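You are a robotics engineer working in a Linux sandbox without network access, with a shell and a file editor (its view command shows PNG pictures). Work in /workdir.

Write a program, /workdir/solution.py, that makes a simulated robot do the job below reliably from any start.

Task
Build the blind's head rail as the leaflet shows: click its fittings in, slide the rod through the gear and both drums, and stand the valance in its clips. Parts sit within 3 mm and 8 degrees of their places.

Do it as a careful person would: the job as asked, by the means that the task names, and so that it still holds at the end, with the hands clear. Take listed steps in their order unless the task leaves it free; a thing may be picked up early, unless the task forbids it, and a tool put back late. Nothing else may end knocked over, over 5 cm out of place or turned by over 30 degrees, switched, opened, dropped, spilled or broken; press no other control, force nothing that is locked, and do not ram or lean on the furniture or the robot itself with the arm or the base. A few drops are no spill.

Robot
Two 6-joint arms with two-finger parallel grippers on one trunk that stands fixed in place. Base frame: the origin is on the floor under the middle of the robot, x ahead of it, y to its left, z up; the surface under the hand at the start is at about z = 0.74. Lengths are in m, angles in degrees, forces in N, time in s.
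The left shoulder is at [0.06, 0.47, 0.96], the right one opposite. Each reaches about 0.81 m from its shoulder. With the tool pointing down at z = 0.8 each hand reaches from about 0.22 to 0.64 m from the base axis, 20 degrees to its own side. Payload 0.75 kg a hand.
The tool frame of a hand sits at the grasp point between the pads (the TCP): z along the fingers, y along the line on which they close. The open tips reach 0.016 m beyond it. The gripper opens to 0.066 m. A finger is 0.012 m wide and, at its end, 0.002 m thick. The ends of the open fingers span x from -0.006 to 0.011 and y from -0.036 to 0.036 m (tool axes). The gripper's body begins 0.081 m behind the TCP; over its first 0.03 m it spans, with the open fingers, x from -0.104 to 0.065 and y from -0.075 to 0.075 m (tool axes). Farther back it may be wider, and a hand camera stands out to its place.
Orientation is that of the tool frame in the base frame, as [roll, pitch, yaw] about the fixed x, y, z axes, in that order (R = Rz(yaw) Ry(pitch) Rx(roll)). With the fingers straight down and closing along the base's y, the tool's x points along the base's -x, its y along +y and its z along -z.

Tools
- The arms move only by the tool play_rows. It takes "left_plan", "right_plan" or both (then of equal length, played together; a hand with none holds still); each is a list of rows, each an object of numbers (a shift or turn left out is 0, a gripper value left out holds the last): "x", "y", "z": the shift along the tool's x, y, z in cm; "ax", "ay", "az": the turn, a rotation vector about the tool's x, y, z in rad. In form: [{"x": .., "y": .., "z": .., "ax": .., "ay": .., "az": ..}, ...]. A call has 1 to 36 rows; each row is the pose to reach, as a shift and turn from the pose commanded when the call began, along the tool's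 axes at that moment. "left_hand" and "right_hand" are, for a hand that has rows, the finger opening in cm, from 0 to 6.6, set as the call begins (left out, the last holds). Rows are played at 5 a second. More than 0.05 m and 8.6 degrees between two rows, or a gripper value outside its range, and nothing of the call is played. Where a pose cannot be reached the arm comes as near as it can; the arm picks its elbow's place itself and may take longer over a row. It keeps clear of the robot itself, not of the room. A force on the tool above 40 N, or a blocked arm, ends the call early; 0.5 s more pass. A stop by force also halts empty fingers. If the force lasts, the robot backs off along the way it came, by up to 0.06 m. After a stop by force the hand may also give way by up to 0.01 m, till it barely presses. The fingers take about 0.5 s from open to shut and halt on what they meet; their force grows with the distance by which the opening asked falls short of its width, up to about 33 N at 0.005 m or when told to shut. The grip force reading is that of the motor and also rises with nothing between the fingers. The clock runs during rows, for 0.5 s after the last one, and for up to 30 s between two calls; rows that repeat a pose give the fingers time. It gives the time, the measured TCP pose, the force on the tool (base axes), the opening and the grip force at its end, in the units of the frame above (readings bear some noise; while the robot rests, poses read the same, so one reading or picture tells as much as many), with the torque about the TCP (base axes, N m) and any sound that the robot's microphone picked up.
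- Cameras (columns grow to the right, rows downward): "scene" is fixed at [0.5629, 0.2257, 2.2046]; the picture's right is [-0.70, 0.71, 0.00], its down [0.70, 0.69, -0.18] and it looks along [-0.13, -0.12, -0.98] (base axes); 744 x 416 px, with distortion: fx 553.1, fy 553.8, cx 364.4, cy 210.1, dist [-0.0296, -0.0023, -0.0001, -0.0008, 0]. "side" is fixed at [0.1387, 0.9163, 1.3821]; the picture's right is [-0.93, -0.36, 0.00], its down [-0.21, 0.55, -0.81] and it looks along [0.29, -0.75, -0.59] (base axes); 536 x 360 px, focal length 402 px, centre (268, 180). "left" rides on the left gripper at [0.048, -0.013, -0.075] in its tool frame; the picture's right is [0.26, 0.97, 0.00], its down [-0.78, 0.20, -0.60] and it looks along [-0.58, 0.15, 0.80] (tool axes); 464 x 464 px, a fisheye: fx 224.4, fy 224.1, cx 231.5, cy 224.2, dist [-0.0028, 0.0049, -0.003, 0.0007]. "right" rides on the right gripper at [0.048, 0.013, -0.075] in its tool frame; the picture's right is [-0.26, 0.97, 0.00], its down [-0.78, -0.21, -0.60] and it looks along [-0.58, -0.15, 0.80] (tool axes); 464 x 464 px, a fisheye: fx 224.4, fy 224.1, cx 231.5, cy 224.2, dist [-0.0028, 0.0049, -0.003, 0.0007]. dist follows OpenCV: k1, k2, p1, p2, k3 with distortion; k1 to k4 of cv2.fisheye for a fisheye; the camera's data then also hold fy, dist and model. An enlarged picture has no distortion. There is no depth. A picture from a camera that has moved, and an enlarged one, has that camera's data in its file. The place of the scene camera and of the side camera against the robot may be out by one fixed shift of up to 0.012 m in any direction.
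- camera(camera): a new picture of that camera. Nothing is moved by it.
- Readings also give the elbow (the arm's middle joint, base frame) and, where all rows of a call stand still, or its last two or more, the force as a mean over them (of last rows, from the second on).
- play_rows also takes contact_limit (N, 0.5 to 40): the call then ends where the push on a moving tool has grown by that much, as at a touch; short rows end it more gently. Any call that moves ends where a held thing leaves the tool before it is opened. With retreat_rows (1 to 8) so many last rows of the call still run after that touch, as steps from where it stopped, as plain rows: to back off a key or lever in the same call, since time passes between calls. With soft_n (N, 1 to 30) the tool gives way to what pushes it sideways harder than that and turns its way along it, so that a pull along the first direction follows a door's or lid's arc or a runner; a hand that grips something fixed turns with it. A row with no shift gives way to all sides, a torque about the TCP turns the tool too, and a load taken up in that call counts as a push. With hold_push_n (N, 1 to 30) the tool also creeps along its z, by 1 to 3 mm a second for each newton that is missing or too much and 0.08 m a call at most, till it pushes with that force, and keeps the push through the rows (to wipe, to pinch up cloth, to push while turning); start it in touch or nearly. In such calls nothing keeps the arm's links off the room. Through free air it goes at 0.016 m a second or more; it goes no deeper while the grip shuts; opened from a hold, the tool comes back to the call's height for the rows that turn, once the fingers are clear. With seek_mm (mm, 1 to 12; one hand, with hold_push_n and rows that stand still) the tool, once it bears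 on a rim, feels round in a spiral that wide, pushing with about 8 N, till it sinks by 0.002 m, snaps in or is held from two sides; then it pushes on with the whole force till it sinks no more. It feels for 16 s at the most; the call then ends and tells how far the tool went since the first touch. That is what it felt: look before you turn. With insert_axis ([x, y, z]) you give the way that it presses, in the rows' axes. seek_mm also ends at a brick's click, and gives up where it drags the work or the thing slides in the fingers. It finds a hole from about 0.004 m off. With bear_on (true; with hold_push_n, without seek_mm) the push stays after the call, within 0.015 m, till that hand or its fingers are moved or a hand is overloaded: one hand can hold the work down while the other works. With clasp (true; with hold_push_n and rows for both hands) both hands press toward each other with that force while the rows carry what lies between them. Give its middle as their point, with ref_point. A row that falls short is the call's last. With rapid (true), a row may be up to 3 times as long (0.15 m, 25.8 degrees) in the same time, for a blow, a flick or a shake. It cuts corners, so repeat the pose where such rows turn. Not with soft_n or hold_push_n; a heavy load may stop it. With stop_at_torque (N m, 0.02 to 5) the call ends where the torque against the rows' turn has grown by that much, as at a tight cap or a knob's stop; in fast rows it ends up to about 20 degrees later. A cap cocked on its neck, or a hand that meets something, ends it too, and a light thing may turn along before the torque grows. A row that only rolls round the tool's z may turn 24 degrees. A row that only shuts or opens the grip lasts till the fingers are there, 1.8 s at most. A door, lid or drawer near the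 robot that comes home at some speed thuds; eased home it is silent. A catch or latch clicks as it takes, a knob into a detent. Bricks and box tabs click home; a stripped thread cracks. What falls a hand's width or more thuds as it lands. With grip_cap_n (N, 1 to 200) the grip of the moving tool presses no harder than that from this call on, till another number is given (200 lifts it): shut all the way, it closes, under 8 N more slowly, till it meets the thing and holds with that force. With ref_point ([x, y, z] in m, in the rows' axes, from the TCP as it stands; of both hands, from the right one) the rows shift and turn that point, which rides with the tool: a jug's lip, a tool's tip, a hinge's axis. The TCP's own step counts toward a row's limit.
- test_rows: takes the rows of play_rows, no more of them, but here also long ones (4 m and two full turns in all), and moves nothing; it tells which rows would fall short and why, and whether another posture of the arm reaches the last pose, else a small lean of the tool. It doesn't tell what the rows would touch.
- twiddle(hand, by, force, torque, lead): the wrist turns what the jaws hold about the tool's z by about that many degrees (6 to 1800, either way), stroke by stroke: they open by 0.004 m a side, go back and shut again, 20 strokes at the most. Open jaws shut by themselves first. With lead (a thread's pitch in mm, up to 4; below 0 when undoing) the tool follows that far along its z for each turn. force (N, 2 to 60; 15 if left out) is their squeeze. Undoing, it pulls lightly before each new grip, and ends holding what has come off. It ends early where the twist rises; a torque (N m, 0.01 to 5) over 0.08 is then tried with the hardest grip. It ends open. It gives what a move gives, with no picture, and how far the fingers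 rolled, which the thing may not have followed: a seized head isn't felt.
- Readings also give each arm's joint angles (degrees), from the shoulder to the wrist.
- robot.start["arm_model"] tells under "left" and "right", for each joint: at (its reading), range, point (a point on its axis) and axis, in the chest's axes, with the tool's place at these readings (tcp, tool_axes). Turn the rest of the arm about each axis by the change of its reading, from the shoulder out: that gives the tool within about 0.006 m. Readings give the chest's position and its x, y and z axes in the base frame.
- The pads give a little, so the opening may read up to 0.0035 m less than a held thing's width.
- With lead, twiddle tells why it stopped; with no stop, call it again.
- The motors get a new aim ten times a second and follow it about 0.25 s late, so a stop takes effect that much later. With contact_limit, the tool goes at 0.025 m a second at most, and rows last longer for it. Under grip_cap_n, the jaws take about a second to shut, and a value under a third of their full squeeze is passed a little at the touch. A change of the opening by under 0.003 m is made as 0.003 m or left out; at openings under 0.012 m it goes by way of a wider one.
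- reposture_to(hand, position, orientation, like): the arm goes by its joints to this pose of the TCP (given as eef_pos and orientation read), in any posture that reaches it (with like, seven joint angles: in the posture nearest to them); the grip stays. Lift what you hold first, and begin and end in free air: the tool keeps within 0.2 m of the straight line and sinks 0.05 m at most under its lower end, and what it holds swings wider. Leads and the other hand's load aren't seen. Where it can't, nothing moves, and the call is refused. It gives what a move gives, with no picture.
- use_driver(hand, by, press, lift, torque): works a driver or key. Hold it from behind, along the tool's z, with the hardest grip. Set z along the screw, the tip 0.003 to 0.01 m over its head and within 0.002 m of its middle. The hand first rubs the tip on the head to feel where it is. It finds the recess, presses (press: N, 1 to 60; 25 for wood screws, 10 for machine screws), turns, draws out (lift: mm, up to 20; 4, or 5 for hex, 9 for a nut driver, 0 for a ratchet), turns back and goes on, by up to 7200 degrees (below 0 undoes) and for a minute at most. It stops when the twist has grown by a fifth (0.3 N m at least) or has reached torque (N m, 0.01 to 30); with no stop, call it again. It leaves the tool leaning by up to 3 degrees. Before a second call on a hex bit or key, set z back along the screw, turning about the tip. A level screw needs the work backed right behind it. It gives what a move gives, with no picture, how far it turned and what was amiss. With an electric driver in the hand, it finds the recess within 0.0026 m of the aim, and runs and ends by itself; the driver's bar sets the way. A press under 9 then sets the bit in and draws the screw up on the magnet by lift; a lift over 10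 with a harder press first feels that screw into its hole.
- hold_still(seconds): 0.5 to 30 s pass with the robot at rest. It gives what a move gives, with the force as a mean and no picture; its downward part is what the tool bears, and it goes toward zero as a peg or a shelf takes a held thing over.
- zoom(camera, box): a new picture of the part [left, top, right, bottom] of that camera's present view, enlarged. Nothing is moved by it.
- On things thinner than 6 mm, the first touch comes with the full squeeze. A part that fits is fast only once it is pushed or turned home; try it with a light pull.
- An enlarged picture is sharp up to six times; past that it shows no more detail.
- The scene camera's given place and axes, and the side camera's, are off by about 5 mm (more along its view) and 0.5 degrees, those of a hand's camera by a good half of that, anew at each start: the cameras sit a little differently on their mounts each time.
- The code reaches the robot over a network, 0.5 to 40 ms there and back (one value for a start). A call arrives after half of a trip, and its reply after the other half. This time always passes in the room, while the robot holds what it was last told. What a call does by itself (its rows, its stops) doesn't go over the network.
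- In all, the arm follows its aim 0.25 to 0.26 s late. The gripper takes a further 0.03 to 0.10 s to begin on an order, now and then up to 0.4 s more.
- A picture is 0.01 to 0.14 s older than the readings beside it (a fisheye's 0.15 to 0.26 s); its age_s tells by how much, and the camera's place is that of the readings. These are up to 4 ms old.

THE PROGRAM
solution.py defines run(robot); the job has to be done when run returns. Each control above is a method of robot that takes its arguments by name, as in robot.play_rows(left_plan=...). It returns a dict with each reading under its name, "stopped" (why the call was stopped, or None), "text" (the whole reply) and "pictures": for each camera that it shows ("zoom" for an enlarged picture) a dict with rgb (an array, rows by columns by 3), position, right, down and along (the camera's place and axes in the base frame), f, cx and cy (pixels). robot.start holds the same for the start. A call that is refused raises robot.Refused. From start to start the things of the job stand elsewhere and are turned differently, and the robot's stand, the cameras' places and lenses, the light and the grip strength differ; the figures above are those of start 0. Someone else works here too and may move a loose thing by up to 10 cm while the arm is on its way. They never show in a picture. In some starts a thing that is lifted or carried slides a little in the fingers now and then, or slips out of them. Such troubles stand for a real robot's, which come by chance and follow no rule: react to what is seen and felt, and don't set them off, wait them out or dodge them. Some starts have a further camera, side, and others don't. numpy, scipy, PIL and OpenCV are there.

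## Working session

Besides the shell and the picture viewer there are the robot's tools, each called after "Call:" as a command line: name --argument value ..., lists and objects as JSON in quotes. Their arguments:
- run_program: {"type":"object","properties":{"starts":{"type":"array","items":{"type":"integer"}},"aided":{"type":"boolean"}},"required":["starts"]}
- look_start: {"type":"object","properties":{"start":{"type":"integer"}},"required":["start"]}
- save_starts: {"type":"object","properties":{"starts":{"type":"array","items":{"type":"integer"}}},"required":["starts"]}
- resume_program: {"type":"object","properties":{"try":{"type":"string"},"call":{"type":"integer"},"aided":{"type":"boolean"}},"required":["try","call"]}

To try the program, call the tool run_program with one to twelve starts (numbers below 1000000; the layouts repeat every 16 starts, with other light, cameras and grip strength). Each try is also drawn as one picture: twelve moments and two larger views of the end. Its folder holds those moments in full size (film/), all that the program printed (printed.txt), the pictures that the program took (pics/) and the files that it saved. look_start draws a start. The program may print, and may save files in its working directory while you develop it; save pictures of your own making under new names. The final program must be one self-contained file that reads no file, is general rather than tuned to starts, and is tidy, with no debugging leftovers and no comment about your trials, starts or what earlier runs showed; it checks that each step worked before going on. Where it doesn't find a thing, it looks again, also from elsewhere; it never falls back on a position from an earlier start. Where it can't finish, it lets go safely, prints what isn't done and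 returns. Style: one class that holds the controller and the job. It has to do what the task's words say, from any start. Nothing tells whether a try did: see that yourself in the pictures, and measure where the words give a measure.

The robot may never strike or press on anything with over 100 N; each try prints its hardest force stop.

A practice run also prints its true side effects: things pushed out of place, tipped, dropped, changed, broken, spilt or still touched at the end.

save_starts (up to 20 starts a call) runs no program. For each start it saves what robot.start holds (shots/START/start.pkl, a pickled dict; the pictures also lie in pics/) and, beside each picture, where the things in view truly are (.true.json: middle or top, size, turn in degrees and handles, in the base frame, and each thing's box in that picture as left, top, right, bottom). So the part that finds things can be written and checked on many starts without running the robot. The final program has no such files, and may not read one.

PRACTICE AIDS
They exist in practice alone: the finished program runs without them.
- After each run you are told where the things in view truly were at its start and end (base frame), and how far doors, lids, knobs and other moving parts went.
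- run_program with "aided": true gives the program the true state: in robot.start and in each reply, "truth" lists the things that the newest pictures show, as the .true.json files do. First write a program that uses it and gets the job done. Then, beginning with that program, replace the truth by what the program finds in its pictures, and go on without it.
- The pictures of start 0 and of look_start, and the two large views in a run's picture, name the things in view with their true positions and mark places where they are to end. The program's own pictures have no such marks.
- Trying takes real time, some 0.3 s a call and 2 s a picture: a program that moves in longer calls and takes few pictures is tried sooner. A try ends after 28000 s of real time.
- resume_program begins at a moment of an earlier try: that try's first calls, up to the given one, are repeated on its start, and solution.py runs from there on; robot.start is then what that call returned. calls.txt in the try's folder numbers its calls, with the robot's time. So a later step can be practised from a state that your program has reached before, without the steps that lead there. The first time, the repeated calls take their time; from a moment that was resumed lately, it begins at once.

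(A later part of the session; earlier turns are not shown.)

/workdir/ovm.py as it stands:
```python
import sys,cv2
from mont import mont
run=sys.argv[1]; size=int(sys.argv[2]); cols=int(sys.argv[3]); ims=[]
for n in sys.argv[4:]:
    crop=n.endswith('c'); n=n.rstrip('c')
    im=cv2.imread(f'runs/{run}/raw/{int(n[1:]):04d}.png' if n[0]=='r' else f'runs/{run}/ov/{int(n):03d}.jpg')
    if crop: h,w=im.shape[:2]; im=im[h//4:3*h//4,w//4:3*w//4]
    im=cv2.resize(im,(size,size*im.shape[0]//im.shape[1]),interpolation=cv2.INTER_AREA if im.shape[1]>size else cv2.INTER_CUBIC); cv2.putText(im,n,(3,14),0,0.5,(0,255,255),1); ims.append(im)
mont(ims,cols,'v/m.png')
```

View /workdir/runs/036_start106/film.png

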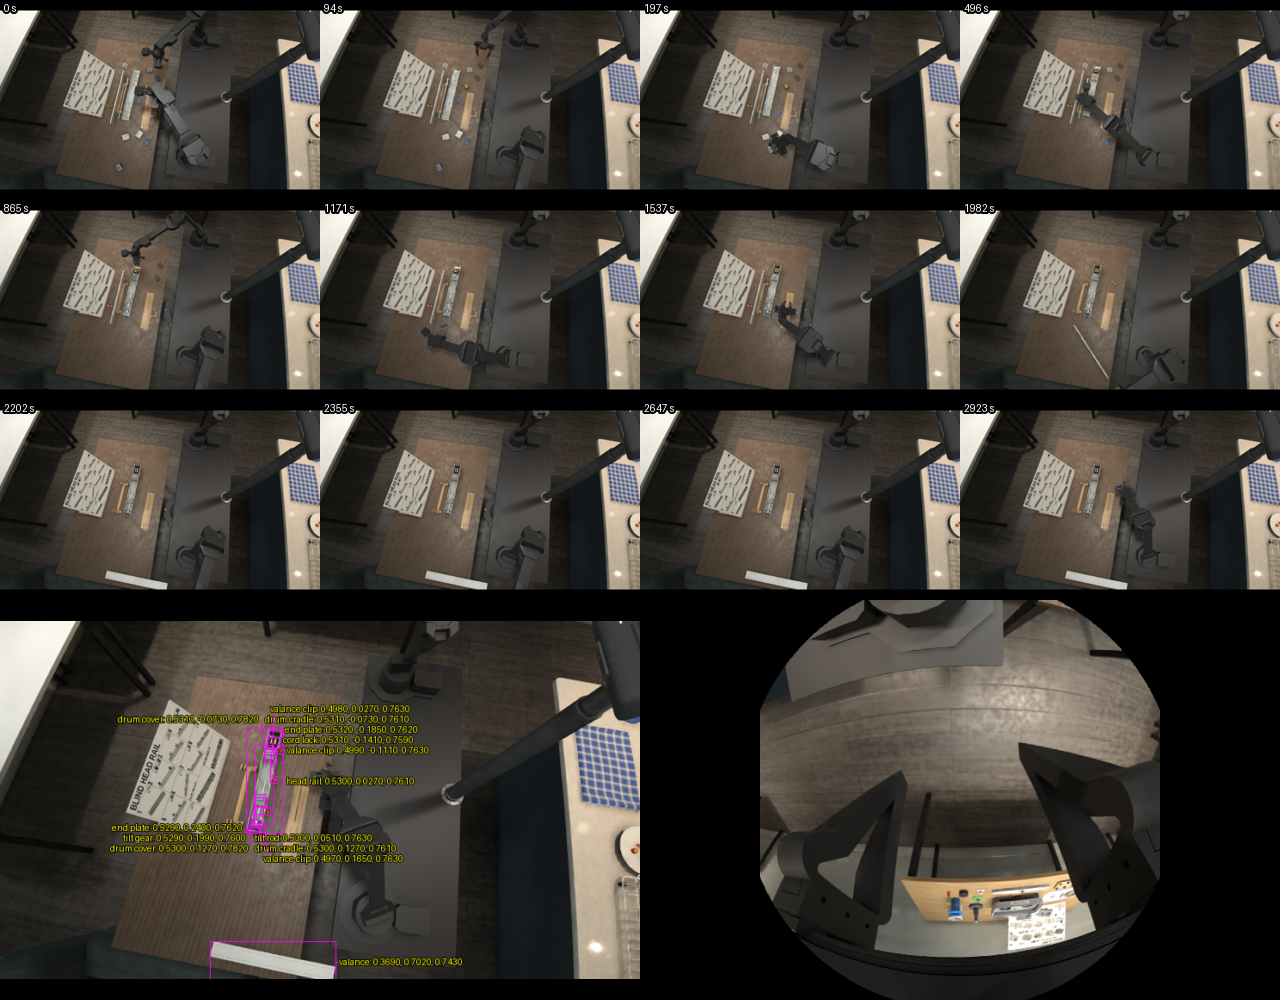

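```bash
cd /workdir && grep -l -E "left the tool|slipped" runs/0[23]*/log.txt | while read f; do echo "== $f"; grep -B4 -A7 -m1 -E "left the tool|slipped" $f | cut -c1-130 | grep -v -E "look|sink"; done 2>&1 | head -120; echo; grep -l "leant" runs/0[23]*/calls.log
```

```text
== runs/021_start24/log.txt
 507.4 c238   fingers 0.0 -> 8.7
 509.9 c240   in hand [ 0.  -0.3 -1.5  0.7  0.2  0.1]
 509.9 c240 INSERT cove release26 z [ -0.1  -0.  -10. ]
 515.0 c241 STOP stopped in row 20 (left hand): the held thing left the tool; the commanded pose is now the measured one
 515.7 c242 Traceback (most recent call last):
  File "solution.py", line 1604, in run
    for k,step in enumerate(BEFORE_ROD+AFTER_ROD): j.fit_part(*step); j.checkpoint(f's{k}')
                                                   ~~~~~~~~~~^^^^^^^
  File "solution.py", line 1537, in fit_part
    return self.insert(thing, leg, gates)
           ~~~~~~~~~~~^^^^^^^^^^^^^^^^^^^
== runs/023_start46/log.txt
 526.3 c251   fingers 0.0 -> 9.0
 529.2 c253   in hand [ 0.1  0.1  1.4 -0.8  0.3  0.5]
 529.2 c253 INSERT cove release26 z [ -0.1   0.1 -10. ]
 532.9 c254 STOP stopped in row 13 (left hand): the held thing left the tool; the commanded pose is now the measured one
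 533.6 c255 TROUBLE the left arm was stopped: stopped in row 13 (left hand): the held thing left the tool; the commanded pose is n
 533.6 c255 Traceback (most recent call last):
  File "solution.py", line 1900, in run
    for k,step in enumerate(STEPS): j.carry_out(step); j.checkpoint(f's{k}')
                                    ~~~~~~~~~~~^^^^^^
  File "solution.py", line 1797, in carry_out
    self.recover()
== runs/024_start55/log.txt
 108.5 c38 PICK gear left w46 o62 tw0 legs3 cost4.1 [397.  560.6 753. ] z [  0.   0. -10.]
 130.9 c45   fingers 0.0 -> 45.8
 133.4 c46 STOP stopped in row 7 (left hand): the held thing left the tool; the commanded pose is now the measured one
 134.1 c47 TROUBLE the left arm was stopped: stopped in row 7 (left hand): the held thing left the tool; the commanded pose is now
 136.7 c49 INSPECT gear [396.5 561.2 740. ]
 138.8 c53   NOTE gear [396.6 561.2 810. ] -> [387.  569.5 753. ] up [-1. -0. -0.] f0.64 c0.73 m5.1
 138.8 c54   -> True
 138.8 c54 PICK gear left w46 o62 tw0 legs3 cost4.1 [387.  569.6 753. ] z [  0.   0. -10.]
== runs/024_start57/log.txt
 156.7 c59 PICK gear left w26 o42 tw0 legs1 cost-0.0 [480.  390.  756.8] z [  0.   0. -10.]
 173.3 c68   fingers 0.0 -> 25.2
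 175.8 c69 STOP stopped in row 8 (left hand): the held thing left the tool; the commanded pose is now the measured one
 176.5 c70 TROUBLE the left arm was stopped: stopped in row 8 (left hand): the held thing left the tool; the commanded pose is now
 179.3 c72 INSPECT gear [480.6 390.1 740. ]
 181.7 c76   NOTE gear [480.7 390.  817.8] -> [482.1 433.9 753. ] up [-1.  0. -0.] f0.62 c0.63 m4.7
 181.7 c77   -> True
 181.7 c77 PICK gear left w46 o62 tw0 legs2 cost2.6 [482.  434.2 753. ] z [-0.4 -7.1 -7.1]
== runs/030_start82/log.txt
1610.8 c823 PICK vala left w6 o22 tw0 legs1 cost1.3 [636.1 229.1 772. ] z [ 0.2 -3.8 -9.2]
1621.8 c830   fingers 0.0 -> 5.4
1624.4 c831 STOP stopped in row 9 (left hand): the held thing left the tool; the commanded pose is now the measured one
1625.1 c832 TROUBLE the left arm was stopped: stopped in row 9 (left hand): the held thing left the tool; the commanded pose is no
1627.8 c834 INSPECT vala [636.3 229.3 740. ]
1632.5 c838   -> False
1632.5 c838 SURVEY
1640.6 c849   NOTE vala [636.3 229.2 834. ] -> [651.  234.9 766. ] up [-0. -0.  1.] f0.93 c0.66 m16.7
1640.6 c849   lost []
== runs/031_start82/log.txt
 337.2 c166 PICK vala left w6 o22 tw0 legs1 cost1.2 [636.2 230.2 771.9] z [ 0.2 -3.8 -9.2]
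 351.8 c175   fingers 0.0 -> 5.1
 354.4 c176 STOP stopped in row 9 (left hand): the held thing left the tool; the commanded pose is now the measured one
 355.1 c177 TROUBLE the left arm was stopped: stopped in row 9 (left hand): the held thing left the tool; the commanded pose is no
 357.8 c179 SURVEY
 364.9 c190   NOTE vala [635.3 230.9 829.9] -> [655.5 232.2 766. ] up [-0.  0.  1.] f0.74 c0.70 m12.2
 364.9 c190   lost []
 379.1 c192 END True [ 0.7  0.1 -0.  -0.  -0.   0.1] sd [0.9 0.5 0.2]
 379.1 c193 TRUTH end [ 12. 140.  -2.] belief [ 11.8 137.9  -0.7]
== runs/032_start75/log.txt
 504.2 c237 PICK vala left w6 o22 tw0 legs1 cost0.6 [479.1  34.7 772. ] z [-0.1 -2.6 -9.7]
 528.9 c246   fingers 0.0 -> 5.2
 531.1 c247 STOP stopped in row 6 (left hand): the held thing left the tool; the commanded pose is now the measured one
 531.8 c248 TROUBLE the left arm was stopped: stopped in row 6 (left hand): the held thing left the tool; the commanded pose is no
 534.4 c250 SURVEY
 543.9 c261   lost ['vala']
 543.9 c261 INSPECT vala [460.  50. 740.]
 561.2 c266   -> False
 561.2 c266 INSPECT vala [620.  50. 740.]
== runs/036_start104/log.txt
1559.8 c764 PICK vala left w6 o22 tw0 final1 cost1.1 [613.  127.5 772.2] z [ 0.7 -3.8 -9.2]
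1586.1 c775   fingers 0.0 -> 5.2
1588.3 c776 STOP stopped in row 6 (left hand): the held thing left the tool; the commanded pose is now the measured one
1589.0 c777 TROUBLE the left arm was stopped: stopped in row 6 (left hand): the held thing left the tool; the commanded pose is no
1591.7 c779 SURVEY
1599.4 c791   NOTE vala [613.8 127.5 821.7] -> [616.4 132.4 766. ] up [0. 0. 1.] m17.2
1599.4 c791   lost []
1599.4 c791 PICK vala left w6 o22 tw0 final1 cost1.2 [612.2 131.7 772. ] z [ 0.7 -3.8 -9.2]
== runs/036_start106/log.txt
2057.9 c966 SURVEY
2064.5 c967 STOP stopped in row 29 (left hand): the arm was blocked; the commanded pose is now the measured one
2065.2 c968 TROUBLE the left arm was stopped: stopped in row 29 (left hand): the arm was blocked; the commanded pose is now the me
2067.3 c969   SOUND heard: thud
2067.3 c969 STOP stopped in row 7 (left hand): the held thing left the tool; the commanded pose is now the measured one
2068.0 c970 TROUBLE the left arm was stopped: stopped in row 29 (left hand): the arm was blocked; the commanded pose is now the me
2075.5 c972 OUT OF REACH
2075.5 c972 TROUBLE the left arm was stopped: stopped in row 29 (left hand): the arm was blocked; the commanded pose is now the me
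2078.2 c974 SURVEY
2092.2 c985   NOTE vala [ 153.7  472.5 1138.2] -> [269.3 -50.5 766. ] up [-0. -0.  1.] m1.3
2092.2 c985   lost []
2092.2 c985 PICK vala left w6 o22 tw0 final1 cost0.7 [269.3 -50.5 766. ] z [-0.  -2.6 -9.7]

runs/036_start106/calls.log
```

```bash
cd /workdir && grep -n -E "CHECKPOINT|TROUBLE|MAKE ROOM|STOP|OUT OF|RAIL" runs/036_start107/log.txt | cut -c1-120; echo; grep -n -E "CHECKPOINT s[89]|CHECKPOINT s1[0-9]|TROUBLE|MAKE ROOM|STOP|OUT OF" runs/036_start105/log.txt | cut -c1-120
```

```text
13: 104.9 c39 RAIL at [515.5  56.9 740. ]
19: 137.7 c52 RAIL now [511.8  33.7 740. ]
20: 137.7 c52 CHECKPOINT prep rail [511.8  33.7 740. ]
51: 218.8 c97 CHECKPOINT s0 rail [511.5  33.2 740.1]
72: 267.0 c122 CHECKPOINT s1 rail [512.7  33.9 740.1]
93: 324.4 c152 CHECKPOINT s2 rail [513.6  32.3 740.1]
111: 372.8 c181 MAKE ROOM crad
117: 408.9 c189 TROUBLE the fingers missed the drum cover
184: 599.2 c301 TROUBLE the drum cradle does not go in
248: 768.0 c410 TROUBLE the drum cradle does not go in
279: 864.5 c467 CHECKPOINT s3 rail [528.5  44.7 740.2]
295: 908.7 c488 CHECKPOINT s4 rail [528.   45.6 740.2]
321: 988.2 c528 CHECKPOINT s5 rail [528.7  45.7 740.2]
339:1046.8 c556 CHECKPOINT s6 rail [528.5  45.7 740.2]
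357:1091.8 c578 CHECKPOINT s7 rail [529.   45.5 740.2]
441:1249.8 c664 CHECKPOINT s8 rail [529.3  38.9 740.2]
470:1355.8 c718 TROUBLE it does not click this way up
525:1484.5 c806 TROUBLE the end plate does not go in
584:1644.8 c901 TROUBLE the end plate does not go in
653:1880.4 c1010 TROUBLE it does not click this way up
700:2048.0 c1084 CHECKPOINT s9 rail [515.4  38.3 740.3]
742:2184.4 c1147 CHECKPOINT s10 rail [515.7  38.2 740.3]
780:2283.7 c1199 CHECKPOINT s11 rail [516.1  38.9 740.3]
811:2377.1 c1244 CHECKPOINT s12 rail [517.3  40.6 740.3]
842:2483.6 c1293 CHECKPOINT s13 rail [518.6  41.1 740.3]
862:2537.4 c1321 CHECKPOINT s14 rail [517.5  40.8 740.3]

261: 663.7 c326 CHECKPOINT s8 rail [417.  110.1 740.2]
314: 836.1 c418 TROUBLE the end plate does not go in
375:1025.9 c520 TROUBLE it does not click this way up
469:1332.8 c676 TROUBLE the end plate does not go in
510:1472.5 c741 TROUBLE it does not click this way up
558:1666.0 c835 CHECKPOINT s9 rail [424.7 104.3 740.2]
601:1813.5 c897 CHECKPOINT s10 rail [425.7 103.9 740.2]
604:1838.0 c902 TROUBLE the valance clip is not where it was
624:1898.9 c940 TROUBLE the fingers missed the valance clip
676:2052.0 c1022 CHECKPOINT s11 rail [425.8 103.8 740.2]
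720:2205.6 c1094 CHECKPOINT s12 rail [426.3 105.1 740.2]
753:2290.5 c1135 CHECKPOINT s13 rail [427.1 106.4 740.2]
773:2345.2 c1165 CHECKPOINT s14 rail [428.2 106.3 740.3]
```

```bash
cd /workdir && sed -n '93,200p' runs/036_start107/log.txt | cut -c1-150
```

```text
 324.4 c152 CHECKPOINT s2 rail [513.6  32.3 740.1]
 324.4 c152 INSPECT crad [372.3 328.4 740. ]
 341.5 c154   look34 rail46[ 0.1 -0.8  0.7] boar66[-0.1 -0.3  0.5] vala71
 341.5 c156   -> False
 341.5 c156 SURVEY
 350.7 c167   NOTE crad [372.2 328.4 757.3] -> [372.2 328.6 757.3] up [-0. -0.  1.] m7.5
 350.7 c167   lost []
 350.7 c167 INSPECT crad [372.2 328.6 757.3]
 365.8 c170   look35 rail49[-0.5  0.1 -0.4] boar66[-0.7  0.3 -0.2] vala72
 365.8 c172   -> False
 365.8 c172 INSPECT crad [300. 400. 740.]
 369.1 c174   look36 rail52[ 0.4 -0.2  0.6] vala54[ 0.5 -0.1  0.8] rest50
 369.1 c176   -> False
 369.1 c176 INSPECT crad [460. 400. 740.]
 372.8 c178   look37 rail56[ 1.1  0.1 -0. ] clip66[ 0.6  0.3 -0.2] vala79
 372.8 c180   NOTE crad [372.1 328.6 757.3] -> [371.7 328.4 757.3] up [ 0. -0.  1.] m6.1
 372.8 c181   look38 crad62[-0.2 -0.  -0.1] rail64[-0.2 -0.1  0.1] boar49 clip67
 372.8 c181   -> True
 372.8 c181 MAKE ROOM crad
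 372.8 c181 PICK cove right w10 o26 tw0 final1 cost0.1 [ 410.3 -111.8  749.9] z [ -0.   0. -10.]
 402.3 c185   look39 cove77[-0.3 -0.5 -0.1] clip72[-0.4 -0.4 -0.1] rail76 boar75
 406.2 c187   sink 1 [-0.3  0.  10.8] -> [ 0.8  0.7  1.   0.3 -0.1  0.1] 0.73
 407.5 c188   fingers 0.0 -> 0.0
 408.9 c189   fingers 25.8 -> 26.0
 408.9 c189 TROUBLE the fingers missed the drum cover
 412.7 c191 SURVEY
 422.4 c202   NOTE cove [ 410.4 -111.9  749.8] -> [440.6 -62.8 749.9] up [-0. -0.  1.] m6.3
 422.4 c202   lost []
 422.4 c202 PICK crad left w40 o56 tw0 final0 cost4.4 [371.7 328.1 757.3] z [-6.  -0.9 -7.9]
 437.7 c204   look40 crad76[-0.   0.1  0.5] drum61[-0.3 -0.   0.4] boar67
 441.5 c206   sink 1 [ 0.1 -0.3 23.1] -> [-0.1  0.6  0.4  0.  -0.3 -0.1] 0.76
 442.8 c207   fingers 0.0 -> 38.9
 445.7 c209   look41 crad74[0.1 0.1 0.7]
 445.7 c209   in hand [-0.1  0.1 -0.2  0.1  0.1 -0.4]
 445.7 c209 PUT crad [ 440. -130.  740.]
 460.2 c212   look42 crad75[ 0. -0. -0.] rail59[-0.5 -1.9 -0.6] lock53 plat78
 468.0 c217   sink 4 [-0.4  1.2  9.8] -> [ 0.4  0.   2.7 -0.3 -0.2  0.2] 0.98
 469.7 c218   fingers 54.9 -> 54.8
 472.2 c219 PICK crad right w40 o56 tw0 final1 cost0.8 [ 440.  -130.   757.3] z [ 0.8 -1.  -9.9]
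 492.7 c224   look43 crad72[ 0.6 -0.6 -0.3] rail63[ 0.1  0.1 -0.8] lock61 clip54
 497.9 c227   sink 2 [-1.3 -1.2 31.6] -> [-1.1 -1.1 -2.3 -0.4  0.2 -0.2] 0.73
 500.5 c229   fingers 0.0 -> 38.9
 503.4 c231   look44 crad73[-0.5  0.7  0.9]
 503.4 c231   in hand [ 0.4 -0.1 -3.4  0.   0.1 -0.2]
 503.4 c231 INSERT crad on rail release55 z [ 1.3 -0.  -9.9]
 507.1 c233   look45 rail72[-0.3 -0.5 -0.3] crad64[ 0.   0.1 -0.1] rest58 lock58 rod65
 509.5 c235   look46 crad68[-0. -0. -0.] rail89[ 0.3 -0.4  0.5] cove62 lock50 rest40
 512.6 c237   sink 2 [-0.4 -0.7 10.4] -> [-0.  -0.7 -0.7 -0.1 -0.2 -0.1] 0.65
 512.6 c237   offset [ 0.6 -0.1 30.3] [ 0.2 -0.2 -0.1]
 514.3 c239   look47 crad64[-0.  0. -0.] rail84[0.4 0.5 0.3] cove68 lock40
 516.6 c240   sink 1 [-0.2 -0.5 10.4] -> [ 2.1  0.8  3.   0.2 -0.5  0.1] 0.67
 516.6 c240   offset [-0.8  2.   1.9] [0.5 0.2 0.1]
 518.5 c241   bear 22 [ 0.   0.4 -0.6  0.3 -0.3  0.1]
 521.6 c243   bear 30 [ 0.1  0.8 -0.9  0.2 -0.1 -0. ]
 524.6 c245   bear 36 [ 0.5  0.7 -2.1  0.4 -0.1 -0.1]
 525.7 c246   offset [-1.4  2.2  2.6] [ 0.6  0.7 -0.3]
 527.0 c248   look48 crad68[-0.1  0.  -0.1] rail78[ 0.6  1.8 -0.8] cove35 lock46
 530.0 c250   sink 2 [-1.1 -1.5  5.5] -> [ 0.8  0.6  3.7  0.4 -0.2 -0.2] 0.67
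 530.0 c250   offset [-0.5  0.8  2.7] [ 0.2  0.4 -0.2]
 531.9 c251   bear 22 [ 0.1  0.4 -1.1 -0.   0.   0. ]
 535.0 c253   bear 30 [-1.3 -0.4 -4.4 -0.1  0.2  0. ]
 538.0 c255   bear 36 [ 0.7  1.  -1.9  0.2 -0.1 -0.1]
 539.1 c256   offset [-0.5  0.2  2.1] [ 0.1  0.5 -0.4]
 540.5 c258   look49 crad69[0.1 0.  0. ] rail85[-0.2 -0.5  0.4] cove71 lock48
 544.8 c261   sink 3 [-1.  -0.3  5.6] -> [ 0.8  0.3  3.1 -0.1 -0.5 -0.2] 0.67
 544.8 c261   offset [0.9 0.7 2.1] [ 0.5 -0.1 -0.2]
 546.7 c262   bear 22 [-0.4  0.5 -0.5  0.6 -0.6 -0. ]
 549.7 c264   bear 30 [-0.1  0.5 -0.8  0.3 -0.2  0.1]
 552.8 c266   bear 36 [ 0.2  0.7 -1.2  0.6 -0.4  0.2]
 553.9 c267   offset [ 1.1 -0.4  2.2] [ 2.   1.3 -0.2]
 555.2 c269   look50 crad66[-0.  -0.  -0.1] rail85[ 0.8 -0.4  0.1] cove73 lock52
 560.6 c273   sink 4 [-0.9  0.9 10.3] -> [ 1.4  1.8  7.   0.3 -0.4 -0.1] 0.73
 560.6 c273   offset [-2.9  1.3  6. ] [ 0.4  0.3 -0.1]
 562.5 c274   bear 22 [-0.3 -2.2 -4.4 -0.3  0.3 -0. ]
 565.4 c276   bear 30 [-0.9 -0.6 -4.4  0.2 -0.1 -0.1]
 568.4 c278   bear 36 [ 0.4  0.4 -1.2  0.3 -0.2  0. ]
 569.5 c279   offset [-1.4  2.1  6. ] [ 0.4  0.8 -0.4]
 570.8 c281   look51 crad67[ 0.1  0.  -0. ] rail85[-1.5 -0.7  0.3] cove71 lock40
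 574.0 c283   sink 2 [ 1.7 -1.6  6.6] -> [ 1.8  0.4  3.1  0.6 -0.1  0.1] 0.73
 574.0 c283   offset [-0.3  0.6  2.1] [0.1 0.6 0.1]
 575.9 c284   bear 22 [-0.2  0.2 -0.7  0.1 -0.1 -0. ]
 578.9 c286   bear 30 [ 0.2  0.4 -1.1  0.2 -0.1 -0.1]
 582.0 c288   bear 36 [ 0.   0.9 -1.3  0.4 -0.3  0.1]
 583.1 c289   offset [-0.5  0.8  1.8] [ 0.7  1.1 -0.1]
 584.4 c291   look52 crad67[-0.  0. -0.] rail87[1.2 0.3 1.2] cove71 lock45
 590.1 c295   sink 4 [-1.1 -0.2 11.2] -> [ 0.7  0.3  3.1 -0.3 -0.1 -0.3] 0.73
 590.1 c295   offset [-0.4  1.9  2.1] [ 0.1 -0.3 -0.3]
 592.1 c296   bear 22 [ 1.   1.2 -1.4  0.4 -0.4 -0. ]
 595.1 c298   bear 30 [-0.   0.  -3.3 -0.   0.1 -0.1]
 598.1 c300   bear 36 [ 0.1 -0.1 -3.9 -0.   0.2  0. ]
 599.2 c301   offset [-5.4  8.   4.4] [ 0.1  0.  -0.6]
 599.2 c301 TROUBLE the drum cradle does not go in
 603.7 c303 PUT crad [ 440.7 -130.7  740. ]
 607.4 c305   look53 crad72[-0.  0.  0.] rail12[-0.8  0.5  0.7] lock44 clip61
 611.5 c307   sink 1 [-0.9 -1.6  7.9] -> [ 1.3  1.2  2.   0.5 -0.4 -0.3] 0.66
 612.9 c308   fingers 56.0 -> 55.9
 615.6 c309 SURVEY
 625.2 c320   lost []
 625.2 c320 PICK crad right w40 o56 tw0 final1 cost0.8 [ 440.7 -130.7  757.3] z [ 1.7 -2.  -9.7]
 640.7 c323   look54 crad62[ 0.  -0.5 -0.1] rail5[ 0.9 -0.9 -0.5] cove70 clip80
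 648.4 c328   sink 4 [-0.6 -0.3 33. ] -> [ 0.2  0.3 -1.6  0.  -0.1  0.1] 0.7
 651.0 c330   fingers 0.0 -> 39.1
 654.0 c332   look55 crad63[-0.6  0.6  0.8]
 654.0 c332   in hand [ 0.9 -0.  -2.5 -0.   0.4  0.1]
 654.0 c332 SURVEY
 664.1 c343   lost []
 664.1 c343 INSERT crad on rail release55 z [ 2.6 -0.  -9.6]
 678.9 c346   SHIFT rail  [ 5.6  4.1 -0.   0.   0.   0.7]
```

```bash
cd /workdir && sed -n '470,585p' runs/036_start107/log.txt | cut -c1-130
```

```text
1355.8 c718 TROUBLE it does not click this way up
1360.1 c720 PUT plat [498.9 339.8 776.7]
1362.4 c722   look120 plat64[ 0. -0.  0.] rail63[ 0.  -0.2 -0.7] gear51 boar72
1369.8 c727   sink 4 [-1.4  0.8  6. ] -> [ 0.4  0.3  1.6 -0.3 -0.1 -0.2] 0.6
1371.2 c728   fingers 27.0 -> 26.9
1373.7 c729 SURVEY
1381.5 c740   NOTE plat [498.9 339.8 758.3] -> [493.3 338.  765.5] up [ 0.  1. -0.] m2.6
1381.5 c740   lost []
1381.5 c740 PICK plat left w11 o27 tw0 final1 cost2.0 [493.3 338.  765.5] z [ 6.1  3.6 -7.1]
1397.7 c743   look121 plat49[-0.1  1.2  1.2] vala94[0.5 0.6 1.2] clip51 rail58
1401.8 c745   sink 1 [ 0.3 -0.3 36. ] -> [-0.7  1.3 -0.2  0.  -0.1  0.1] 0.61
1404.4 c747   fingers 0.0 -> 9.9
1407.3 c749   look122 plat38[ 0.3  1.2 -2.5]
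1407.3 c749   in hand [-0.4 -0.2  1.4  0.7 -1.8 -1.6]
1407.3 c749 INSERT plat on rail release20 z [ 6.8  0.4 -7.3]
1414.2 c751   look123 rail73[ 0.2  0.4 -0.8] plat31[-0.   0.1  0. ] rest69 vala77 gear45
1416.5 c753   look124 plat36[-0.   0.1  0. ] rail66[ 0.3 -0.1 -0. ] gear51 vala74 rest75
1418.8 c754   sink 1 [-0.1 -0.2 11.3] -> [ 1.2 -0.7  0.7 -0.3 -0.  -0.2] 0.65
1418.8 c754   offset [ 0.8  1.2 31.7] [ 0.  -0.3 -0.2]
1420.5 c756   look125 plat41[ 0.  0. -0.] rail75[0.3 0.  0.3] gear54 clip75 rod56
1424.1 c758   sink 2 [ 1.6 -1.3 14.5] -> [ 5.3 -2.1 13.8 -0.5 -1.7  0.1] 0.86
1424.1 c758   offset [ 2.4  5.5 12.8] [ 1.6 -0.6  0.1]
1426.0 c760   look126 plat42[0.8 0.5 0.7] rail70[ 2.1 -0.3  0. ] gear47 rest75 vala85
1429.2 c762   sink 2 [-4.4  0.6  9.4] -> [-0.1 -0.3 -1.4  0.  -0.3 -0.2] 0.86
1429.2 c762   offset [ 0.3 -0.  29.6] [ 0.3  0.  -0.2]
1430.9 c764   look127 plat38[-0.1  0.  -0.3] rail73[-0.   0.2 -0.2] gear54 clip82 vala71
1433.3 c765   sink 1 [ 0.9 -0.9 14.6] -> [ 5.5 -1.8 14.5 -0.3 -1.9 -0.2] 0.86
1433.3 c765   offset [ 2.1  5.8 13.5] [ 1.9 -0.4 -0.2]
1435.3 c767   look128 plat40[-0.2  0.2 -0.3] rail65[ 1.9  0.9 -0.7] gear46 vala72 rest56
1438.4 c769   sink 2 [-3.1 -0.1  8.3] -> [-1.  -0.6 -2.6 -0.2  0.  -0.1] 0.86
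1438.4 c769   offset [ 0.6 -1.  28.4] [-0.  -0.2 -0.1]
1440.2 c771   SHIFT plat held [-2.4 -0.1  3.8 -0.8  0.5 -0.6]
1440.2 c771   look129 plat46[-0.2 -0.   0.1] rail74[-0.1 -0.5  0.4] gear53 vala72 clip91
1444.8 c774   sink 3 [ 5.9 -0.5 13.3] -> [ 7.2 -1.4 13.1 -0.4 -1.7  0. ] 1.0
1444.8 c774   offset [ 2.9  7.5 12.3] [ 1.7 -0.5  0. ]
1446.8 c776   look130 plat41[0.5 0.3 0.2] rail71[ 1.2 -0.7 -0.4] vala69 gear54 rest59
1452.1 c780   sink 4 [-4.6  0.5  9. ] -> [-1.   0.1 -3.6  0.5  0.  -0.6] 1.0
1452.1 c780   offset [-0.1 -1.  27.4] [ 0.   0.5 -0.6]
1453.9 c782   SHIFT plat held [ 1.1 -0.1 -0.1  0.1  1.5 -0.1]
1453.9 c782   look131 plat43[ 0. -0. -0.] rail74[1.5 0.6 0.7] gear52 vala69 rod72
1459.8 c786   sink 4 [ 2.3 -2.5 13.4] -> [ 5.3 -2.4 12.3 -0.5 -1.7 -0.2] 1.0
1459.8 c786   offset [ 1.4  5.6 11.5] [ 1.7 -0.5 -0.2]
1461.7 c788   look132 plat41[-0.7  0.1 -0.1] rail71[ 0.  -0.1 -0.3] vala76 gear48 rod69
1464.8 c790   sink 2 [-2.3  1.3  7.3] -> [-1.7  0.4 -4.2  0.1  0.   0.1] 1.0
1464.8 c790   offset [-0.4 -1.7 26.8] [-0.   0.1  0.1]
1466.5 c792   look133 plat40[ 0.2 -0.  -0. ] rail71[-0.1  0.4 -0.5] gear49 vala73
1472.3 c796   sink 4 [ 1.9 -0.7 13.1] -> [ 8.1 -1.7 12.6 -0.6 -1.8 -0. ] 1.0
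1472.3 c796   offset [ 1.9  9.6 11.8] [ 1.8 -0.6 -0. ]
1474.2 c798   look134 plat44[1.2 0.1 0.3] rail65[ 2.2 -0.4 -0.2] vala73 gear51 rod66
1479.2 c802   sink 4 [-4.4  1.6  8.9] -> [-1.6  0.3 -3.  -0.   0.4 -0.1] 1.0
1479.2 c802   offset [-0.3 -1.6 28. ] [-0.4 -0.  -0.1]
1480.9 c804   SHIFT rail  [ 3.1  0.8 -0.   0.   0.  -0.5]
1480.9 c804   look135 plat18[ 0. -0. -0.] rail76[-0.4 -0.4 -0.2] gear44 vala71 rod87
1484.5 c806   sink 2 [-3.1 -1.4 14.2] -> [ 6.6 -1.9 13.3 -0.3 -1.9 -0.1] 1.0
1484.5 c806   offset [ 2.   5.7 12.5] [ 1.9 -0.3 -0.1]
1484.5 c806 TROUBLE the end plate does not go in
1488.5 c808 PUT plat [509.  347.8 765.5]
1495.4 c810   SHIFT plat held [-0.7  0.2 -1.3 -0.1  5.9  0.4]
1495.4 c810   look136 plat65[ 0.  -0.  -0.1] vala92[ 0.3 -0.4  0.6] rail62 rest55
1502.8 c815   sink 4 [-2.5  1.6  5. ] -> [-1.2  0.3 -1.5 -0.3  0.1 -0. ] 0.79
1504.2 c816   fingers 27.0 -> 26.9
1506.5 c817 SURVEY
1515.5 c828   lost []
1515.5 c828 PICK plat left w11 o27 tw0 final1 cost2.1 [493.1 338.5 765.5] z [ 6.1  3.6 -7.1]
1532.3 c831   look137 plat43[-2.7  1.4  0.8] rail51[ 0.  -0.7  1.2] vala94 clip47
1536.3 c833   sink 1 [ 0.9  0.2 36. ] -> [-0.8  0.2 -2.1 -0.2  0.4  0. ] 0.67
1538.9 c835   fingers 0.0 -> 9.9
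1542.0 c837   look138 plat39[ 0.4  0.9 -2.3]
1542.0 c837   in hand [-0.4 -0.1  0.6  0.1 -1.9 -1.2]
1542.0 c837 INSERT plat on rail release20 z [ 6.8 -0.  -7.3]
1548.6 c839   look139 rail75[ 0.8  1.1 -0.5] plat35[-0.1  0.1  0.1] vala83 gear42 rest70
1550.8 c841   look140 plat35[ 0.   0.1 -0.1] rail68[-1.1 -0.3 -0.9] gear54 vala74 rod75
1553.1 c842   sink 1 [ 0.   0.8 11.1] -> [-0.1 -0.3 -0.7 -0.   0.3 -0.1] 0.67
1553.1 c842   offset [ 0.3 -0.1 30.4] [-0.3 -0.  -0.1]
1554.9 c844   look141 plat39[-0. -0. -0.] rail74[0.2 0.1 0.5] gear55 vala73 rod53
1558.5 c846   sink 2 [ 1.3 -1.2 14.8] -> [ 5.7 -1.9 13.8 -0.6 -1.6  0. ] 0.67
1558.5 c846   offset [ 1.9  6.  12.8] [ 1.6 -0.6  0. ]
1560.5 c848   look142 plat35[1.8 0.3 1. ] rail64[ 1.7 -0.9 -0.7] gear46 rod76 vala68
1563.6 c850   sink 2 [-3.8  0.9  8.8] -> [ 0.2 -0.6 -1.6  0.  -0.1 -0. ] 0.67
1563.6 c850   offset [ 0.6  0.2 29.4] [ 0.1  0.  -0. ]
1565.3 c852   look143 plat33[-0.2  0.  -0.5] rail75[0.7 0.5 0.5] gear54 vala74 rod66
1570.1 c855   sink 3 [ 1.2 -1.4 14.6] -> [ 6.7 -2.  14.6 -0.9 -1.9 -0.2] 0.67
1570.1 c855   offset [ 2.   7.  13.6] [ 1.9 -0.8 -0.2]
1572.0 c857   SHIFT plat held [-4.8  0.8  9.6 -0.5 -1.8  0.9]
1572.0 c857   look144 plat47[ 0.6  0.1 -0.1] rail69[ 1.5 -0.7 -0.3] gear48 vala73 rod70
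1574.8 c859   sink 2 [6.8 1.5 4.8] -> [-0.5 -0.4 -2.2 -0.4  0.3 -0.2] 0.67
1574.8 c859   offset [ 0.5 -0.5 28.8] [-0.3 -0.4 -0.2]
1576.6 c861   look145 plat36[ 0.1  0.  -0.2] rail66[-0.2 -0.2 -0.2] gear55 vala67
1582.3 c865   sink 4 [ 1.3  0.6 12.4] -> [ 5.2 -0.3 11.6  0.1 -1.3 -0.1] 0.79
1582.3 c865   offset [ 1.4  5.6 10.9] [ 1.3  0.1 -0.1]
1584.3 c867   SHIFT plat held [ -2.    1.3   2.6  -2.1 -10.5  -0.9]
1584.3 c867   look146 plat47[ 0.3 -0.  -0.1] rail66[-1.4 -0.3 -0.3] gear51 vala78 rod74
1584.3 c867   offset [-1.2  2.2 38.5] [10.5  1.2  1.3]
1586.9 c869   look147 plat54[ 0.8 -0.2  1.2] rail68[-2.3 -0.  -0.1] gear52 vala89 rest70
1592.6 c873   sink 4 [6.1 1.3 9.7] -> [ 4.3  0.7  9.1 -0.2 -1.1 -0.3] 0.79
1592.6 c873   offset [-0.6  4.6 40.3] [ 1.1 -0.2 -0.3]
1597.7 c874   offset [-0.3  5.3 37.1] [ 0.9 -0.3 -0.1]
1599.0 c876   look148 plat45[0.4 0.6 1.4] rail61[-4.4  0.4 -0.1] gear51 vala86 rest75
1604.6 c880   sink 4 [ 7.9  1.1 10.8] -> [ 5.1 -0.4  7.8 -0.5 -1.1 -0.3] 0.79
1604.6 c880   offset [ 1.9  5.3 38.9] [ 1.1 -0.6 -0.3]
1609.8 c881   offset [ 1.6  3.9 36.5] [ 0.6 -0.5 -0.2]
1611.1 c883   look149 plat45[ 1.3 -0.3  0.3] rail67[-5.1  0.4 -0.2] gear50 rod78 vala93
1616.5 c887   sink 4 [ 9.  -1.   7.7] -> [ 5.  -0.5  6.1 -0.3 -0.8 -0.2] 0.79
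1616.5 c887   offset [-0.4  5.2 37.2] [ 0.8 -0.4 -0.2]
1621.6 c888   offset [-1.6  3.7 34.9] [ 0.5 -0.3  0.1]
1622.9 c890   SHIFT rail  [-5.2  1.3  0.   0.  -0.   1.7]
1622.9 c890   look150 plat39[-2.   0.3 -0.2] rail68[-0.1 -0.1  0. ] gear49 rest77 rod76
1627.4 c893   sink 3 [9.6 0.8 7.4] -> [ 4.9 -0.2  6.1 -0.8 -0.5 -0.1] 0.79
1627.4 c893   offset [ 0.8  6.2 37.1] [ 0.5 -0.9 -0.1]
1632.5 c894   offset [ 0.7  4.7 35.4] [ 0.6 -0.2 -0.1]
1634.1 c896   look151 plat42[-1.2 -0.4 -0.8] rail63[-4.6 -0.   0.3] gear48 rest73 clip80
1639.7 c900   sink 4 [8.1 2.3 6.9] -> [ 3.9  0.3  7.2 -0.2 -0.9 -0.2] 0.79
1639.7 c900   offset [ 0.2  3.  38.3] [ 0.8 -0.3 -0.2]
1644.8 c901   offset [ 0.6  3.2 34.9] [ 0.4 -0.3 -0.2]
1644.8 c901 TROUBLE the end plate does not go in
1648.5 c903 PUT plat [506.2 349.6 765.5]
```

```bash
cd /workdir && python3 ovm.py 036_start107 420 3 120 121 122 124 136 137 2>&1 | tail -3; sed -n '585,625p' runs/036_start107/log.txt | cut -c1-130 | grep -v sink; cat src/e_find.py
```

```text
1648.5 c903 PUT plat [506.2 349.6 765.5]
1657.3 c906   SHIFT plat held [ 5.3  0.7  3.5 -0.5  5.1  0.7]
1657.3 c906   look152 plat39[ 0.3  0.  -0.4] vala91[0.8 0.4 0.5] rest51
1662.7 c909   fingers 27.0 -> 26.9
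1665.2 c910 SURVEY
1674.8 c921   NOTE plat [490.6 340.1 765.5] -> [497.5 344.7 758.4] up [-0. -0.  1.] m3.8
1674.8 c921   lost []
1674.8 c921 PICK plat right w51 o66 tw0 final0 cost5.0 [ 382.3 -264.3  745.5] z [ -0.  -0. -10.]
1702.5 c924   look153 plat76[-0.4 -0.2  1.2] clip67[-0.6 -0.1  1.2]
1707.5 c927   fingers 0.0 -> 49.8
1710.5 c929   look154 plat85[1.2 1.  0. ]
1710.5 c929   in hand [-0.5 -0.1 -0.6 -0.2  0.6 -0.1]
1710.5 c929 PUT plat [ 429.2 -275.9  745.5]
1719.6 c931   look155 plat85[ 0.  -0.   0.1]
1725.1 c934   fingers 65.8 -> 65.7
1727.9 c935 PICK plat right w51 o66 tw0 final0 cost3.5 [ 420.  -260.   745.5] z [ 3.  -5.3 -7.9]
1740.1 c938   look156 plat85[ 1.7  1.4 -1.2] clip59[ 0.3  2.3 -0.8]
1746.5 c942   fingers 0.0 -> 49.8
1749.4 c944   look157 plat84[-0.1 -0.   0.8]
1749.4 c944   in hand [-1.   0.1  1.7 -0.3 -0.6 -0.2]
1749.4 c944 PUT plat [300. 120. 740.]
1756.7 c946   look158 plat80[ 0.2 -0.4  0.1] boar75[0.8 0.4 1.8] plat61
1765.7 c952   fingers 65.8 -> 65.7
1768.2 c953 PICK plat left w11 o27 tw0 final1 cost0.2 [300.  120.  758.3] z [ -0.   0. -10.]
1789.3 c958   look159 plat58[-1.2  1.5  1. ] boar76[-1.7 -0.1  0.8] clip70
1795.5 c962   fingers 0.0 -> 9.9
1798.4 c964   look160 plat48[-0.5 -0.2 -0.4]
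1798.4 c964   in hand [-1.   0.1 -0.5 -0.   0.9 -0. ]
1798.4 c964 INSERT plat on rail release16 z [ -0.1  -0.  -10. ]
1802.3 c966   SHIFT rail  [-5.1  0.5 -0.   0.   0.   1.1]
1802.3 c966   look161 rail79[-0.  -0.   0.1] plat60[-0.1 -0.  -0.2] rest53 cove56 gear49
1804.5 c968   look162 plat61[-0.  0.  0.] rail78[ 0.8 -0.6  0.6] gear40 boar72 crad67
1810.3 c972   offset [ 1.   1.8 35.9] [ 0.5 -0.2 -0. ]
1815.4 c973   offset [ 1.1  3.  35.7] [ 0.6 -0.3 -0.2]


# ---------------------------------------------------------------- finding things in a view from above

GRAIN = 0.8 * MM                            # the size of a pixel on the table
WORK_AREA = (0.15, 0.86, -0.46, 0.82)       # x from, x to, y from, y to


def overhead(views, area):
    """Joins pictures from one place, a list of (picture, camera pose), into one that looks straight down."""
    eye = views[0][1][:3, 3]
    xs, ys = np.arange(area[1], area[0], -GRAIN), np.arange(area[3], area[2], -GRAIN)
    grid = np.stack(np.broadcast_arrays(xs[:, None], ys[None], TABLE), -1)
    total, weights = np.zeros(grid.shape, np.float32), np.zeros(grid.shape[:2], np.float32)
    coarse = cv2.resize(grid, None, fx=0.25, fy=0.25, interpolation=cv2.INTER_AREA)
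    for picture, camera in views:
        points = apply(inverse(camera), coarse)
        pixels = project(picture, points)
        inside = in_picture(picture, points, pixels, 1).astype(np.uint8)
        weight = np.minimum(cv2.distanceTransform(inside, cv2.DIST_L1, 3), 6) ** 2 * (picture['f'] / 1000) ** 8
        pixels, weight = (cv2.resize(a.astype(np.float32), None, fx=4, fy=4) for a in (pixels, weight))
        window = np.s_[:min(len(xs), len(weight)), :min(len(ys), weight.shape[1])]
        total[window] += (sample(picture['rgb'], pixels) * weight[..., None])[window]
        weights[window] += weight[window]
    valid = weights > 0
    rgb = total / np.where(valid, weights, 1)[..., None]
    rgb[~valid] = np.median(rgb[::5, ::5][valid[::5, ::5]], axis=0)
    return dict(rgb=rgb, valid=valid, position=eye, right=-Y, down=-X, along=-Z, f=(eye[2] - TABLE) / GRAIN,
                cx=(ys[0] - eye[1]) / GRAIN + 0.5, cy=(xs[0] - eye[0]) / GRAIN + 0.5)


def spot_at(picture, camera, pixel, height):
    """The point on the table under the place, this high above it, that a pixel of a view from above shows."""
    ray = camera[:3, :3] @ (pixel[0] + 0.5 - picture['cx'], pixel[1] + 0.5 - picture['cy'], picture['f'])
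    return camera[:3, 3] + ray * (TABLE + height - camera[2, 3]) / ray[2] - height * Z


def silhouette(picture, body, frame, mask=None):
    """The pixels that a body covers; its pose is given in the camera's frame."""
    mask = np.zeros(picture['rgb'].shape[:2], np.uint8) if mask is None else mask
    for corners in np.split(project(picture, apply(frame, body.corners)), body.splits):
        eighths = np.rint(np.clip(corners, -4000, 4000) * 8).astype(np.int32)
        cv2.fillConvexPoly(mask, cv2.convexHull(eighths), 1, shift=3)
    return mask


def outline_matches(picture, camera, body, frames, reach, cell, others=()):
    """Slides each of these poses over the table, and gives the best place of each with how well its edges match."""
    if ('maps', cell) not in picture:
        maps = direction_maps(prepare(picture), np.s_[:, :], cell)
        maps = cv2.GaussianBlur(cv2.dilate(maps, np.ones((2, 2), np.uint8), anchor=(1, 1)), (0, 0), 0.8)
        picture['maps', cell] = np.ascontiguousarray((maps - 0.5 * cv2.blur(maps, (11, 11))).transpose(2, 0, 1))
    span, back, matches = int(reach / GRAIN / cell), inverse(camera), []
    maps = picture['maps', cell]
    for frame in frames:
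        edges = edge_samples(picture, [(body, back @ frame), *others], 0, 3.0, 70)
        if len(edges.points) < 10:
            continue
        pixels, normals, _ = edge_geometry(picture, back @ frame, edges)
        directions = np.rint(np.arctan2(normals[:, 1], normals[:, 0]) * 8 / math.pi).astype(int) % 8
        score = np.zeros((2 * span + 1, 2 * span + 1), np.float32)
        corners = ((pixels + 0.5) / cell + 0.5).astype(int) - span
        for (u, v), direction, weight in zip(corners, directions, np.float32(edges.weight)):
            patch = maps[direction, max(v, 0):max(v + 2 * span + 1, 0), max(u, 0):max(u + 2 * span + 1, 0)]
            score[max(-v, 0):, max(-u, 0):][:patch.shape[0], :patch.shape[1]] += weight * patch
        v, u = np.unravel_index(score.argmax(), score.shape)
        step = camera[:3, :2] @ (u - span, v - span) * cell * (camera[2, 3] - frame[2, 3] - 0.01) / picture['f']
        matches.append((score.max() / edges.weight.sum(), pose((*step[:2], 0)) @ frame))
    return sorted(matches, key=lambda match: -match[0])


def lying_spread(camera, place, spin, lift=0.1, tilt=0.1):
    """The spread, in the camera's axes, of a pose that may be off along the table (mm, degrees)."""
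    return np.kron(np.eye(2), camera[:3, :3].T) @ np.diag((place, place, lift, tilt, tilt, spin) * DOUBT_UNITS)


def tints(picture):
    """Each pixel's colour against the table's around it."""
    if 'tints' not in picture:
        red, green, blue = np.log(prepare(picture)['smooth'][::2, ::2] + 4).transpose(2, 0, 1)
        colour = np.stack([(red + green + blue) / 3, red - green, blue - green], -1)
        valid = picture['valid'][::2, ::2]
        small, known = colour[::4, ::4], valid[::4, ::4]
        points = small[known][::7] / (0.25, 0.03, 0.04)
        table = np.broadcast_to(points[np.argmax([(np.abs(points - p).max(1) < 1).sum() for p in points[::20]]) * 20]
                                * (0.25, 0.03, 0.04), small.shape)
        for _ in range(2):
            weight = (known & (np.abs(small - table) < (0.35, 0.06, 0.08)).all(2)).astype(np.float32)[..., None]
            table = ((cv2.GaussianBlur(small * weight, (0, 0), 10) + 0.01 * table)
                     / (cv2.GaussianBlur(weight, (0, 0), 10)[..., None] + 0.01))
        picture['tints'] = (colour - cv2.resize(table.astype(np.float32), colour.shape[1::-1])) * valid[..., None]
    return picture['tints']


def table_area(picture):
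    """The pixels, at half the picture's size, within the outline of the table; the floor beside it has another hue."""
    colour = tints(picture)
    plain = (colour[..., 0] > -0.9) & (np.abs(colour[..., 2] - colour[..., 1]) < 0.08) & picture['valid'][::2, ::2]
    plain = cv2.morphologyEx(plain.astype(np.uint8), cv2.MORPH_OPEN, np.ones((15, 15), np.uint8), borderValue=0)
    if plain.any():
        cv2.fillConvexPoly(plain, cv2.convexHull(cv2.findNonZero(plain)), 1)
    return cv2.dilate(plain, np.ones((3, 3), np.uint8)) > 0


def likeness(picture, kind):
    """How much each pixel, at half the picture's size, has this kind's colour rather than the table's."""
    def distance(shade):
        return cv2.transform(((tints(picture) - shade[:3]) / shade[3:]) ** 2, np.ones((1, 3)))

    if kind.name not in picture:
        own = np.exp(-np.min([distance(shade) for shade in kind.tint], axis=0) / 4)
        picture[kind.name] = own * (1 - np.exp(-distance(np.float32([0, 0, 0, 0.25, 0.04, 0.05])) / 3))
    return picture[kind.name]


def colour_spots(picture, camera, kind, free, most):
    """Places and turns at which a patch of this kind's colour and size stands out from what is around it."""
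    field = (likeness(picture, kind) - 0.3 * kind.long) * free
    field = cv2.resize(field, None, fx=0.5, fy=0.5, interpolation=cv2.INTER_AREA)
    middle = np.array(field.shape[::-1]) * 2
    spot = spot_at(picture, camera, middle, 0)
    best, turns = np.zeros_like(field), np.zeros_like(field)
    for yaw in range(-126, -53, 4) if kind.long else range(0, 180, 30):
        shape = silhouette(picture, kind.body, inverse(camera) @ pose(spot) @ turn(Z, yaw) @ kind.rests[0])
        shape = cv2.resize(shape.astype(np.float32), field.shape[::-1], interpolation=cv2.INTER_AREA)
        ring = cv2.dilate(shape, np.ones((9, 9), np.uint8)) - cv2.dilate(shape, np.ones((3, 3), np.uint8))
        left, top, width, height = cv2.boundingRect(np.int32(np.vstack([cv2.findNonZero(ring), [[middle // 4]]])))
        kernel = (shape / shape.sum() - ring / ring.sum())[top:top + height, left:left + width]
        score = cv2.filter2D(field, -1, kernel, anchor=tuple(int(v) for v in middle // 4 - (left, top)),
                             borderType=cv2.BORDER_CONSTANT)
        turns[score > best], best = yaw, np.maximum(best, score)
    spots = []
    while len(spots) < most and best.max() > 0.08:
        v, u = np.unravel_index(best.argmax(), best.shape)
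        spots.append((spot_at(picture, camera, (4 * u + 2, 4 * v + 2), 0), float(turns[v, u])))
        cv2.circle(best, (int(u), int(v)), 9, 0, -1)
    return spots


def near_board(known, point):
    """Whether a small thing at this point may be lying on the board or leaning on it."""
    return any(body is BOARD.body and (np.abs(apply(inverse(frame), point)[:2]) < body.high[:2] + 0.028).all()
               for body, frame in known)


def sighting(picture, camera, kind, spot, yaw, known, free):
    """The pose near a spot in which this kind of thing explains the picture best, or None."""
    back, best = inverse(camera), None
    others = [(body, back @ frame) for body, frame in known if body is not BOARD.body
              and np.linalg.norm(apply(frame, body.centre) - spot) < body.radius + 0.1]
    yaws = yaw + np.arange(-6, 6.1, 1) if kind.long else range(0, 180 if kind.rolls else 360, 10)
    leaning = not kind.long and near_board(known, spot)
    for rank, rest in enumerate(kind.rests):
        frames = [pose(spot + leaning * 0.003 * Z) @ turn(Z, angle) @ rest for angle in yaws]
        matches = outline_matches(picture, camera, kind.body, frames, 0.06 if kind.long else 0.02, 2, others)
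        for match, frame in matches[:6 if leaning else 3]:
            if match < 0.15 or (best and match < 0.8 * best.match):
                break
            spread = lying_spread(camera, 2, 1 if kind.long else 6, *((3, 10) if leaning else ()))
            fit = fit_edges(picture, [(kind.body, back @ frame), *others], 1, spread, leaning or kind.long)
            if fit is not None:
                shape = silhouette(picture, kind.body, fit.frames[0])
                inside = shape[::2, ::2] > 0
                colour = float(likeness(picture, kind)[inside & free].sum() / (inside.sum() + 1))
                merit = math.sqrt(fit.amount[0]) * (fit.found[0] - 0.22) * min(colour / 0.35, 1)
                merit *= 1 if rank < kind.usual else 0.85
                if best is None or merit > best.merit:
                    best = Record(kind=kind, frame=camera @ fit.frames[0], merit=merit, match=match, shape=shape,
                                  leaning=leaning)
    return best


def find_things(picture, camera, wanted, known):
    """Looks for the wanted kinds (one entry for each thing) apart from the known things, a list of (body, pose)."""
    wanted, taken = list(wanted), np.zeros(picture['rgb'].shape[:2], np.uint8)
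    under, margin = taken.copy(), np.ones((5, 5), np.uint8)
    for body, frame in known:
        silhouette(picture, body, inverse(camera) @ frame, under if body is BOARD.body else taken)
    light, red, blue = tints(picture).transpose(2, 0, 1)
    wooden = (cv2.dilate(under, margin)[::2, ::2] > 0) & (red < 0.2 - 0.17 * light) & (blue < 0)
    free = ((cv2.dilate(taken, margin) == 0) & picture['valid'])[::2, ::2] & ~wooden & table_area(picture)
    sightings = [sighting(picture, camera, kind, spot, yaw, known, free)
                 for kind in {kind.name: kind for kind in wanted}.values()
                 for spot, yaw in colour_spots(picture, camera, kind, free, 2 if kind.long else 6)]
    found = []
    for seen in sorted(filter(None, sightings), key=lambda seen: -seen.merit):
        fresh = (seen.shape > taken).sum() > 0.6 * seen.shape.sum()
        if fresh and seen.merit > 1.2 and any(kind is seen.kind for kind in wanted):
            wanted.pop([kind is seen.kind for kind in wanted].index(True))
            taken |= seen.shape
            found.append(seen)
    return found
```

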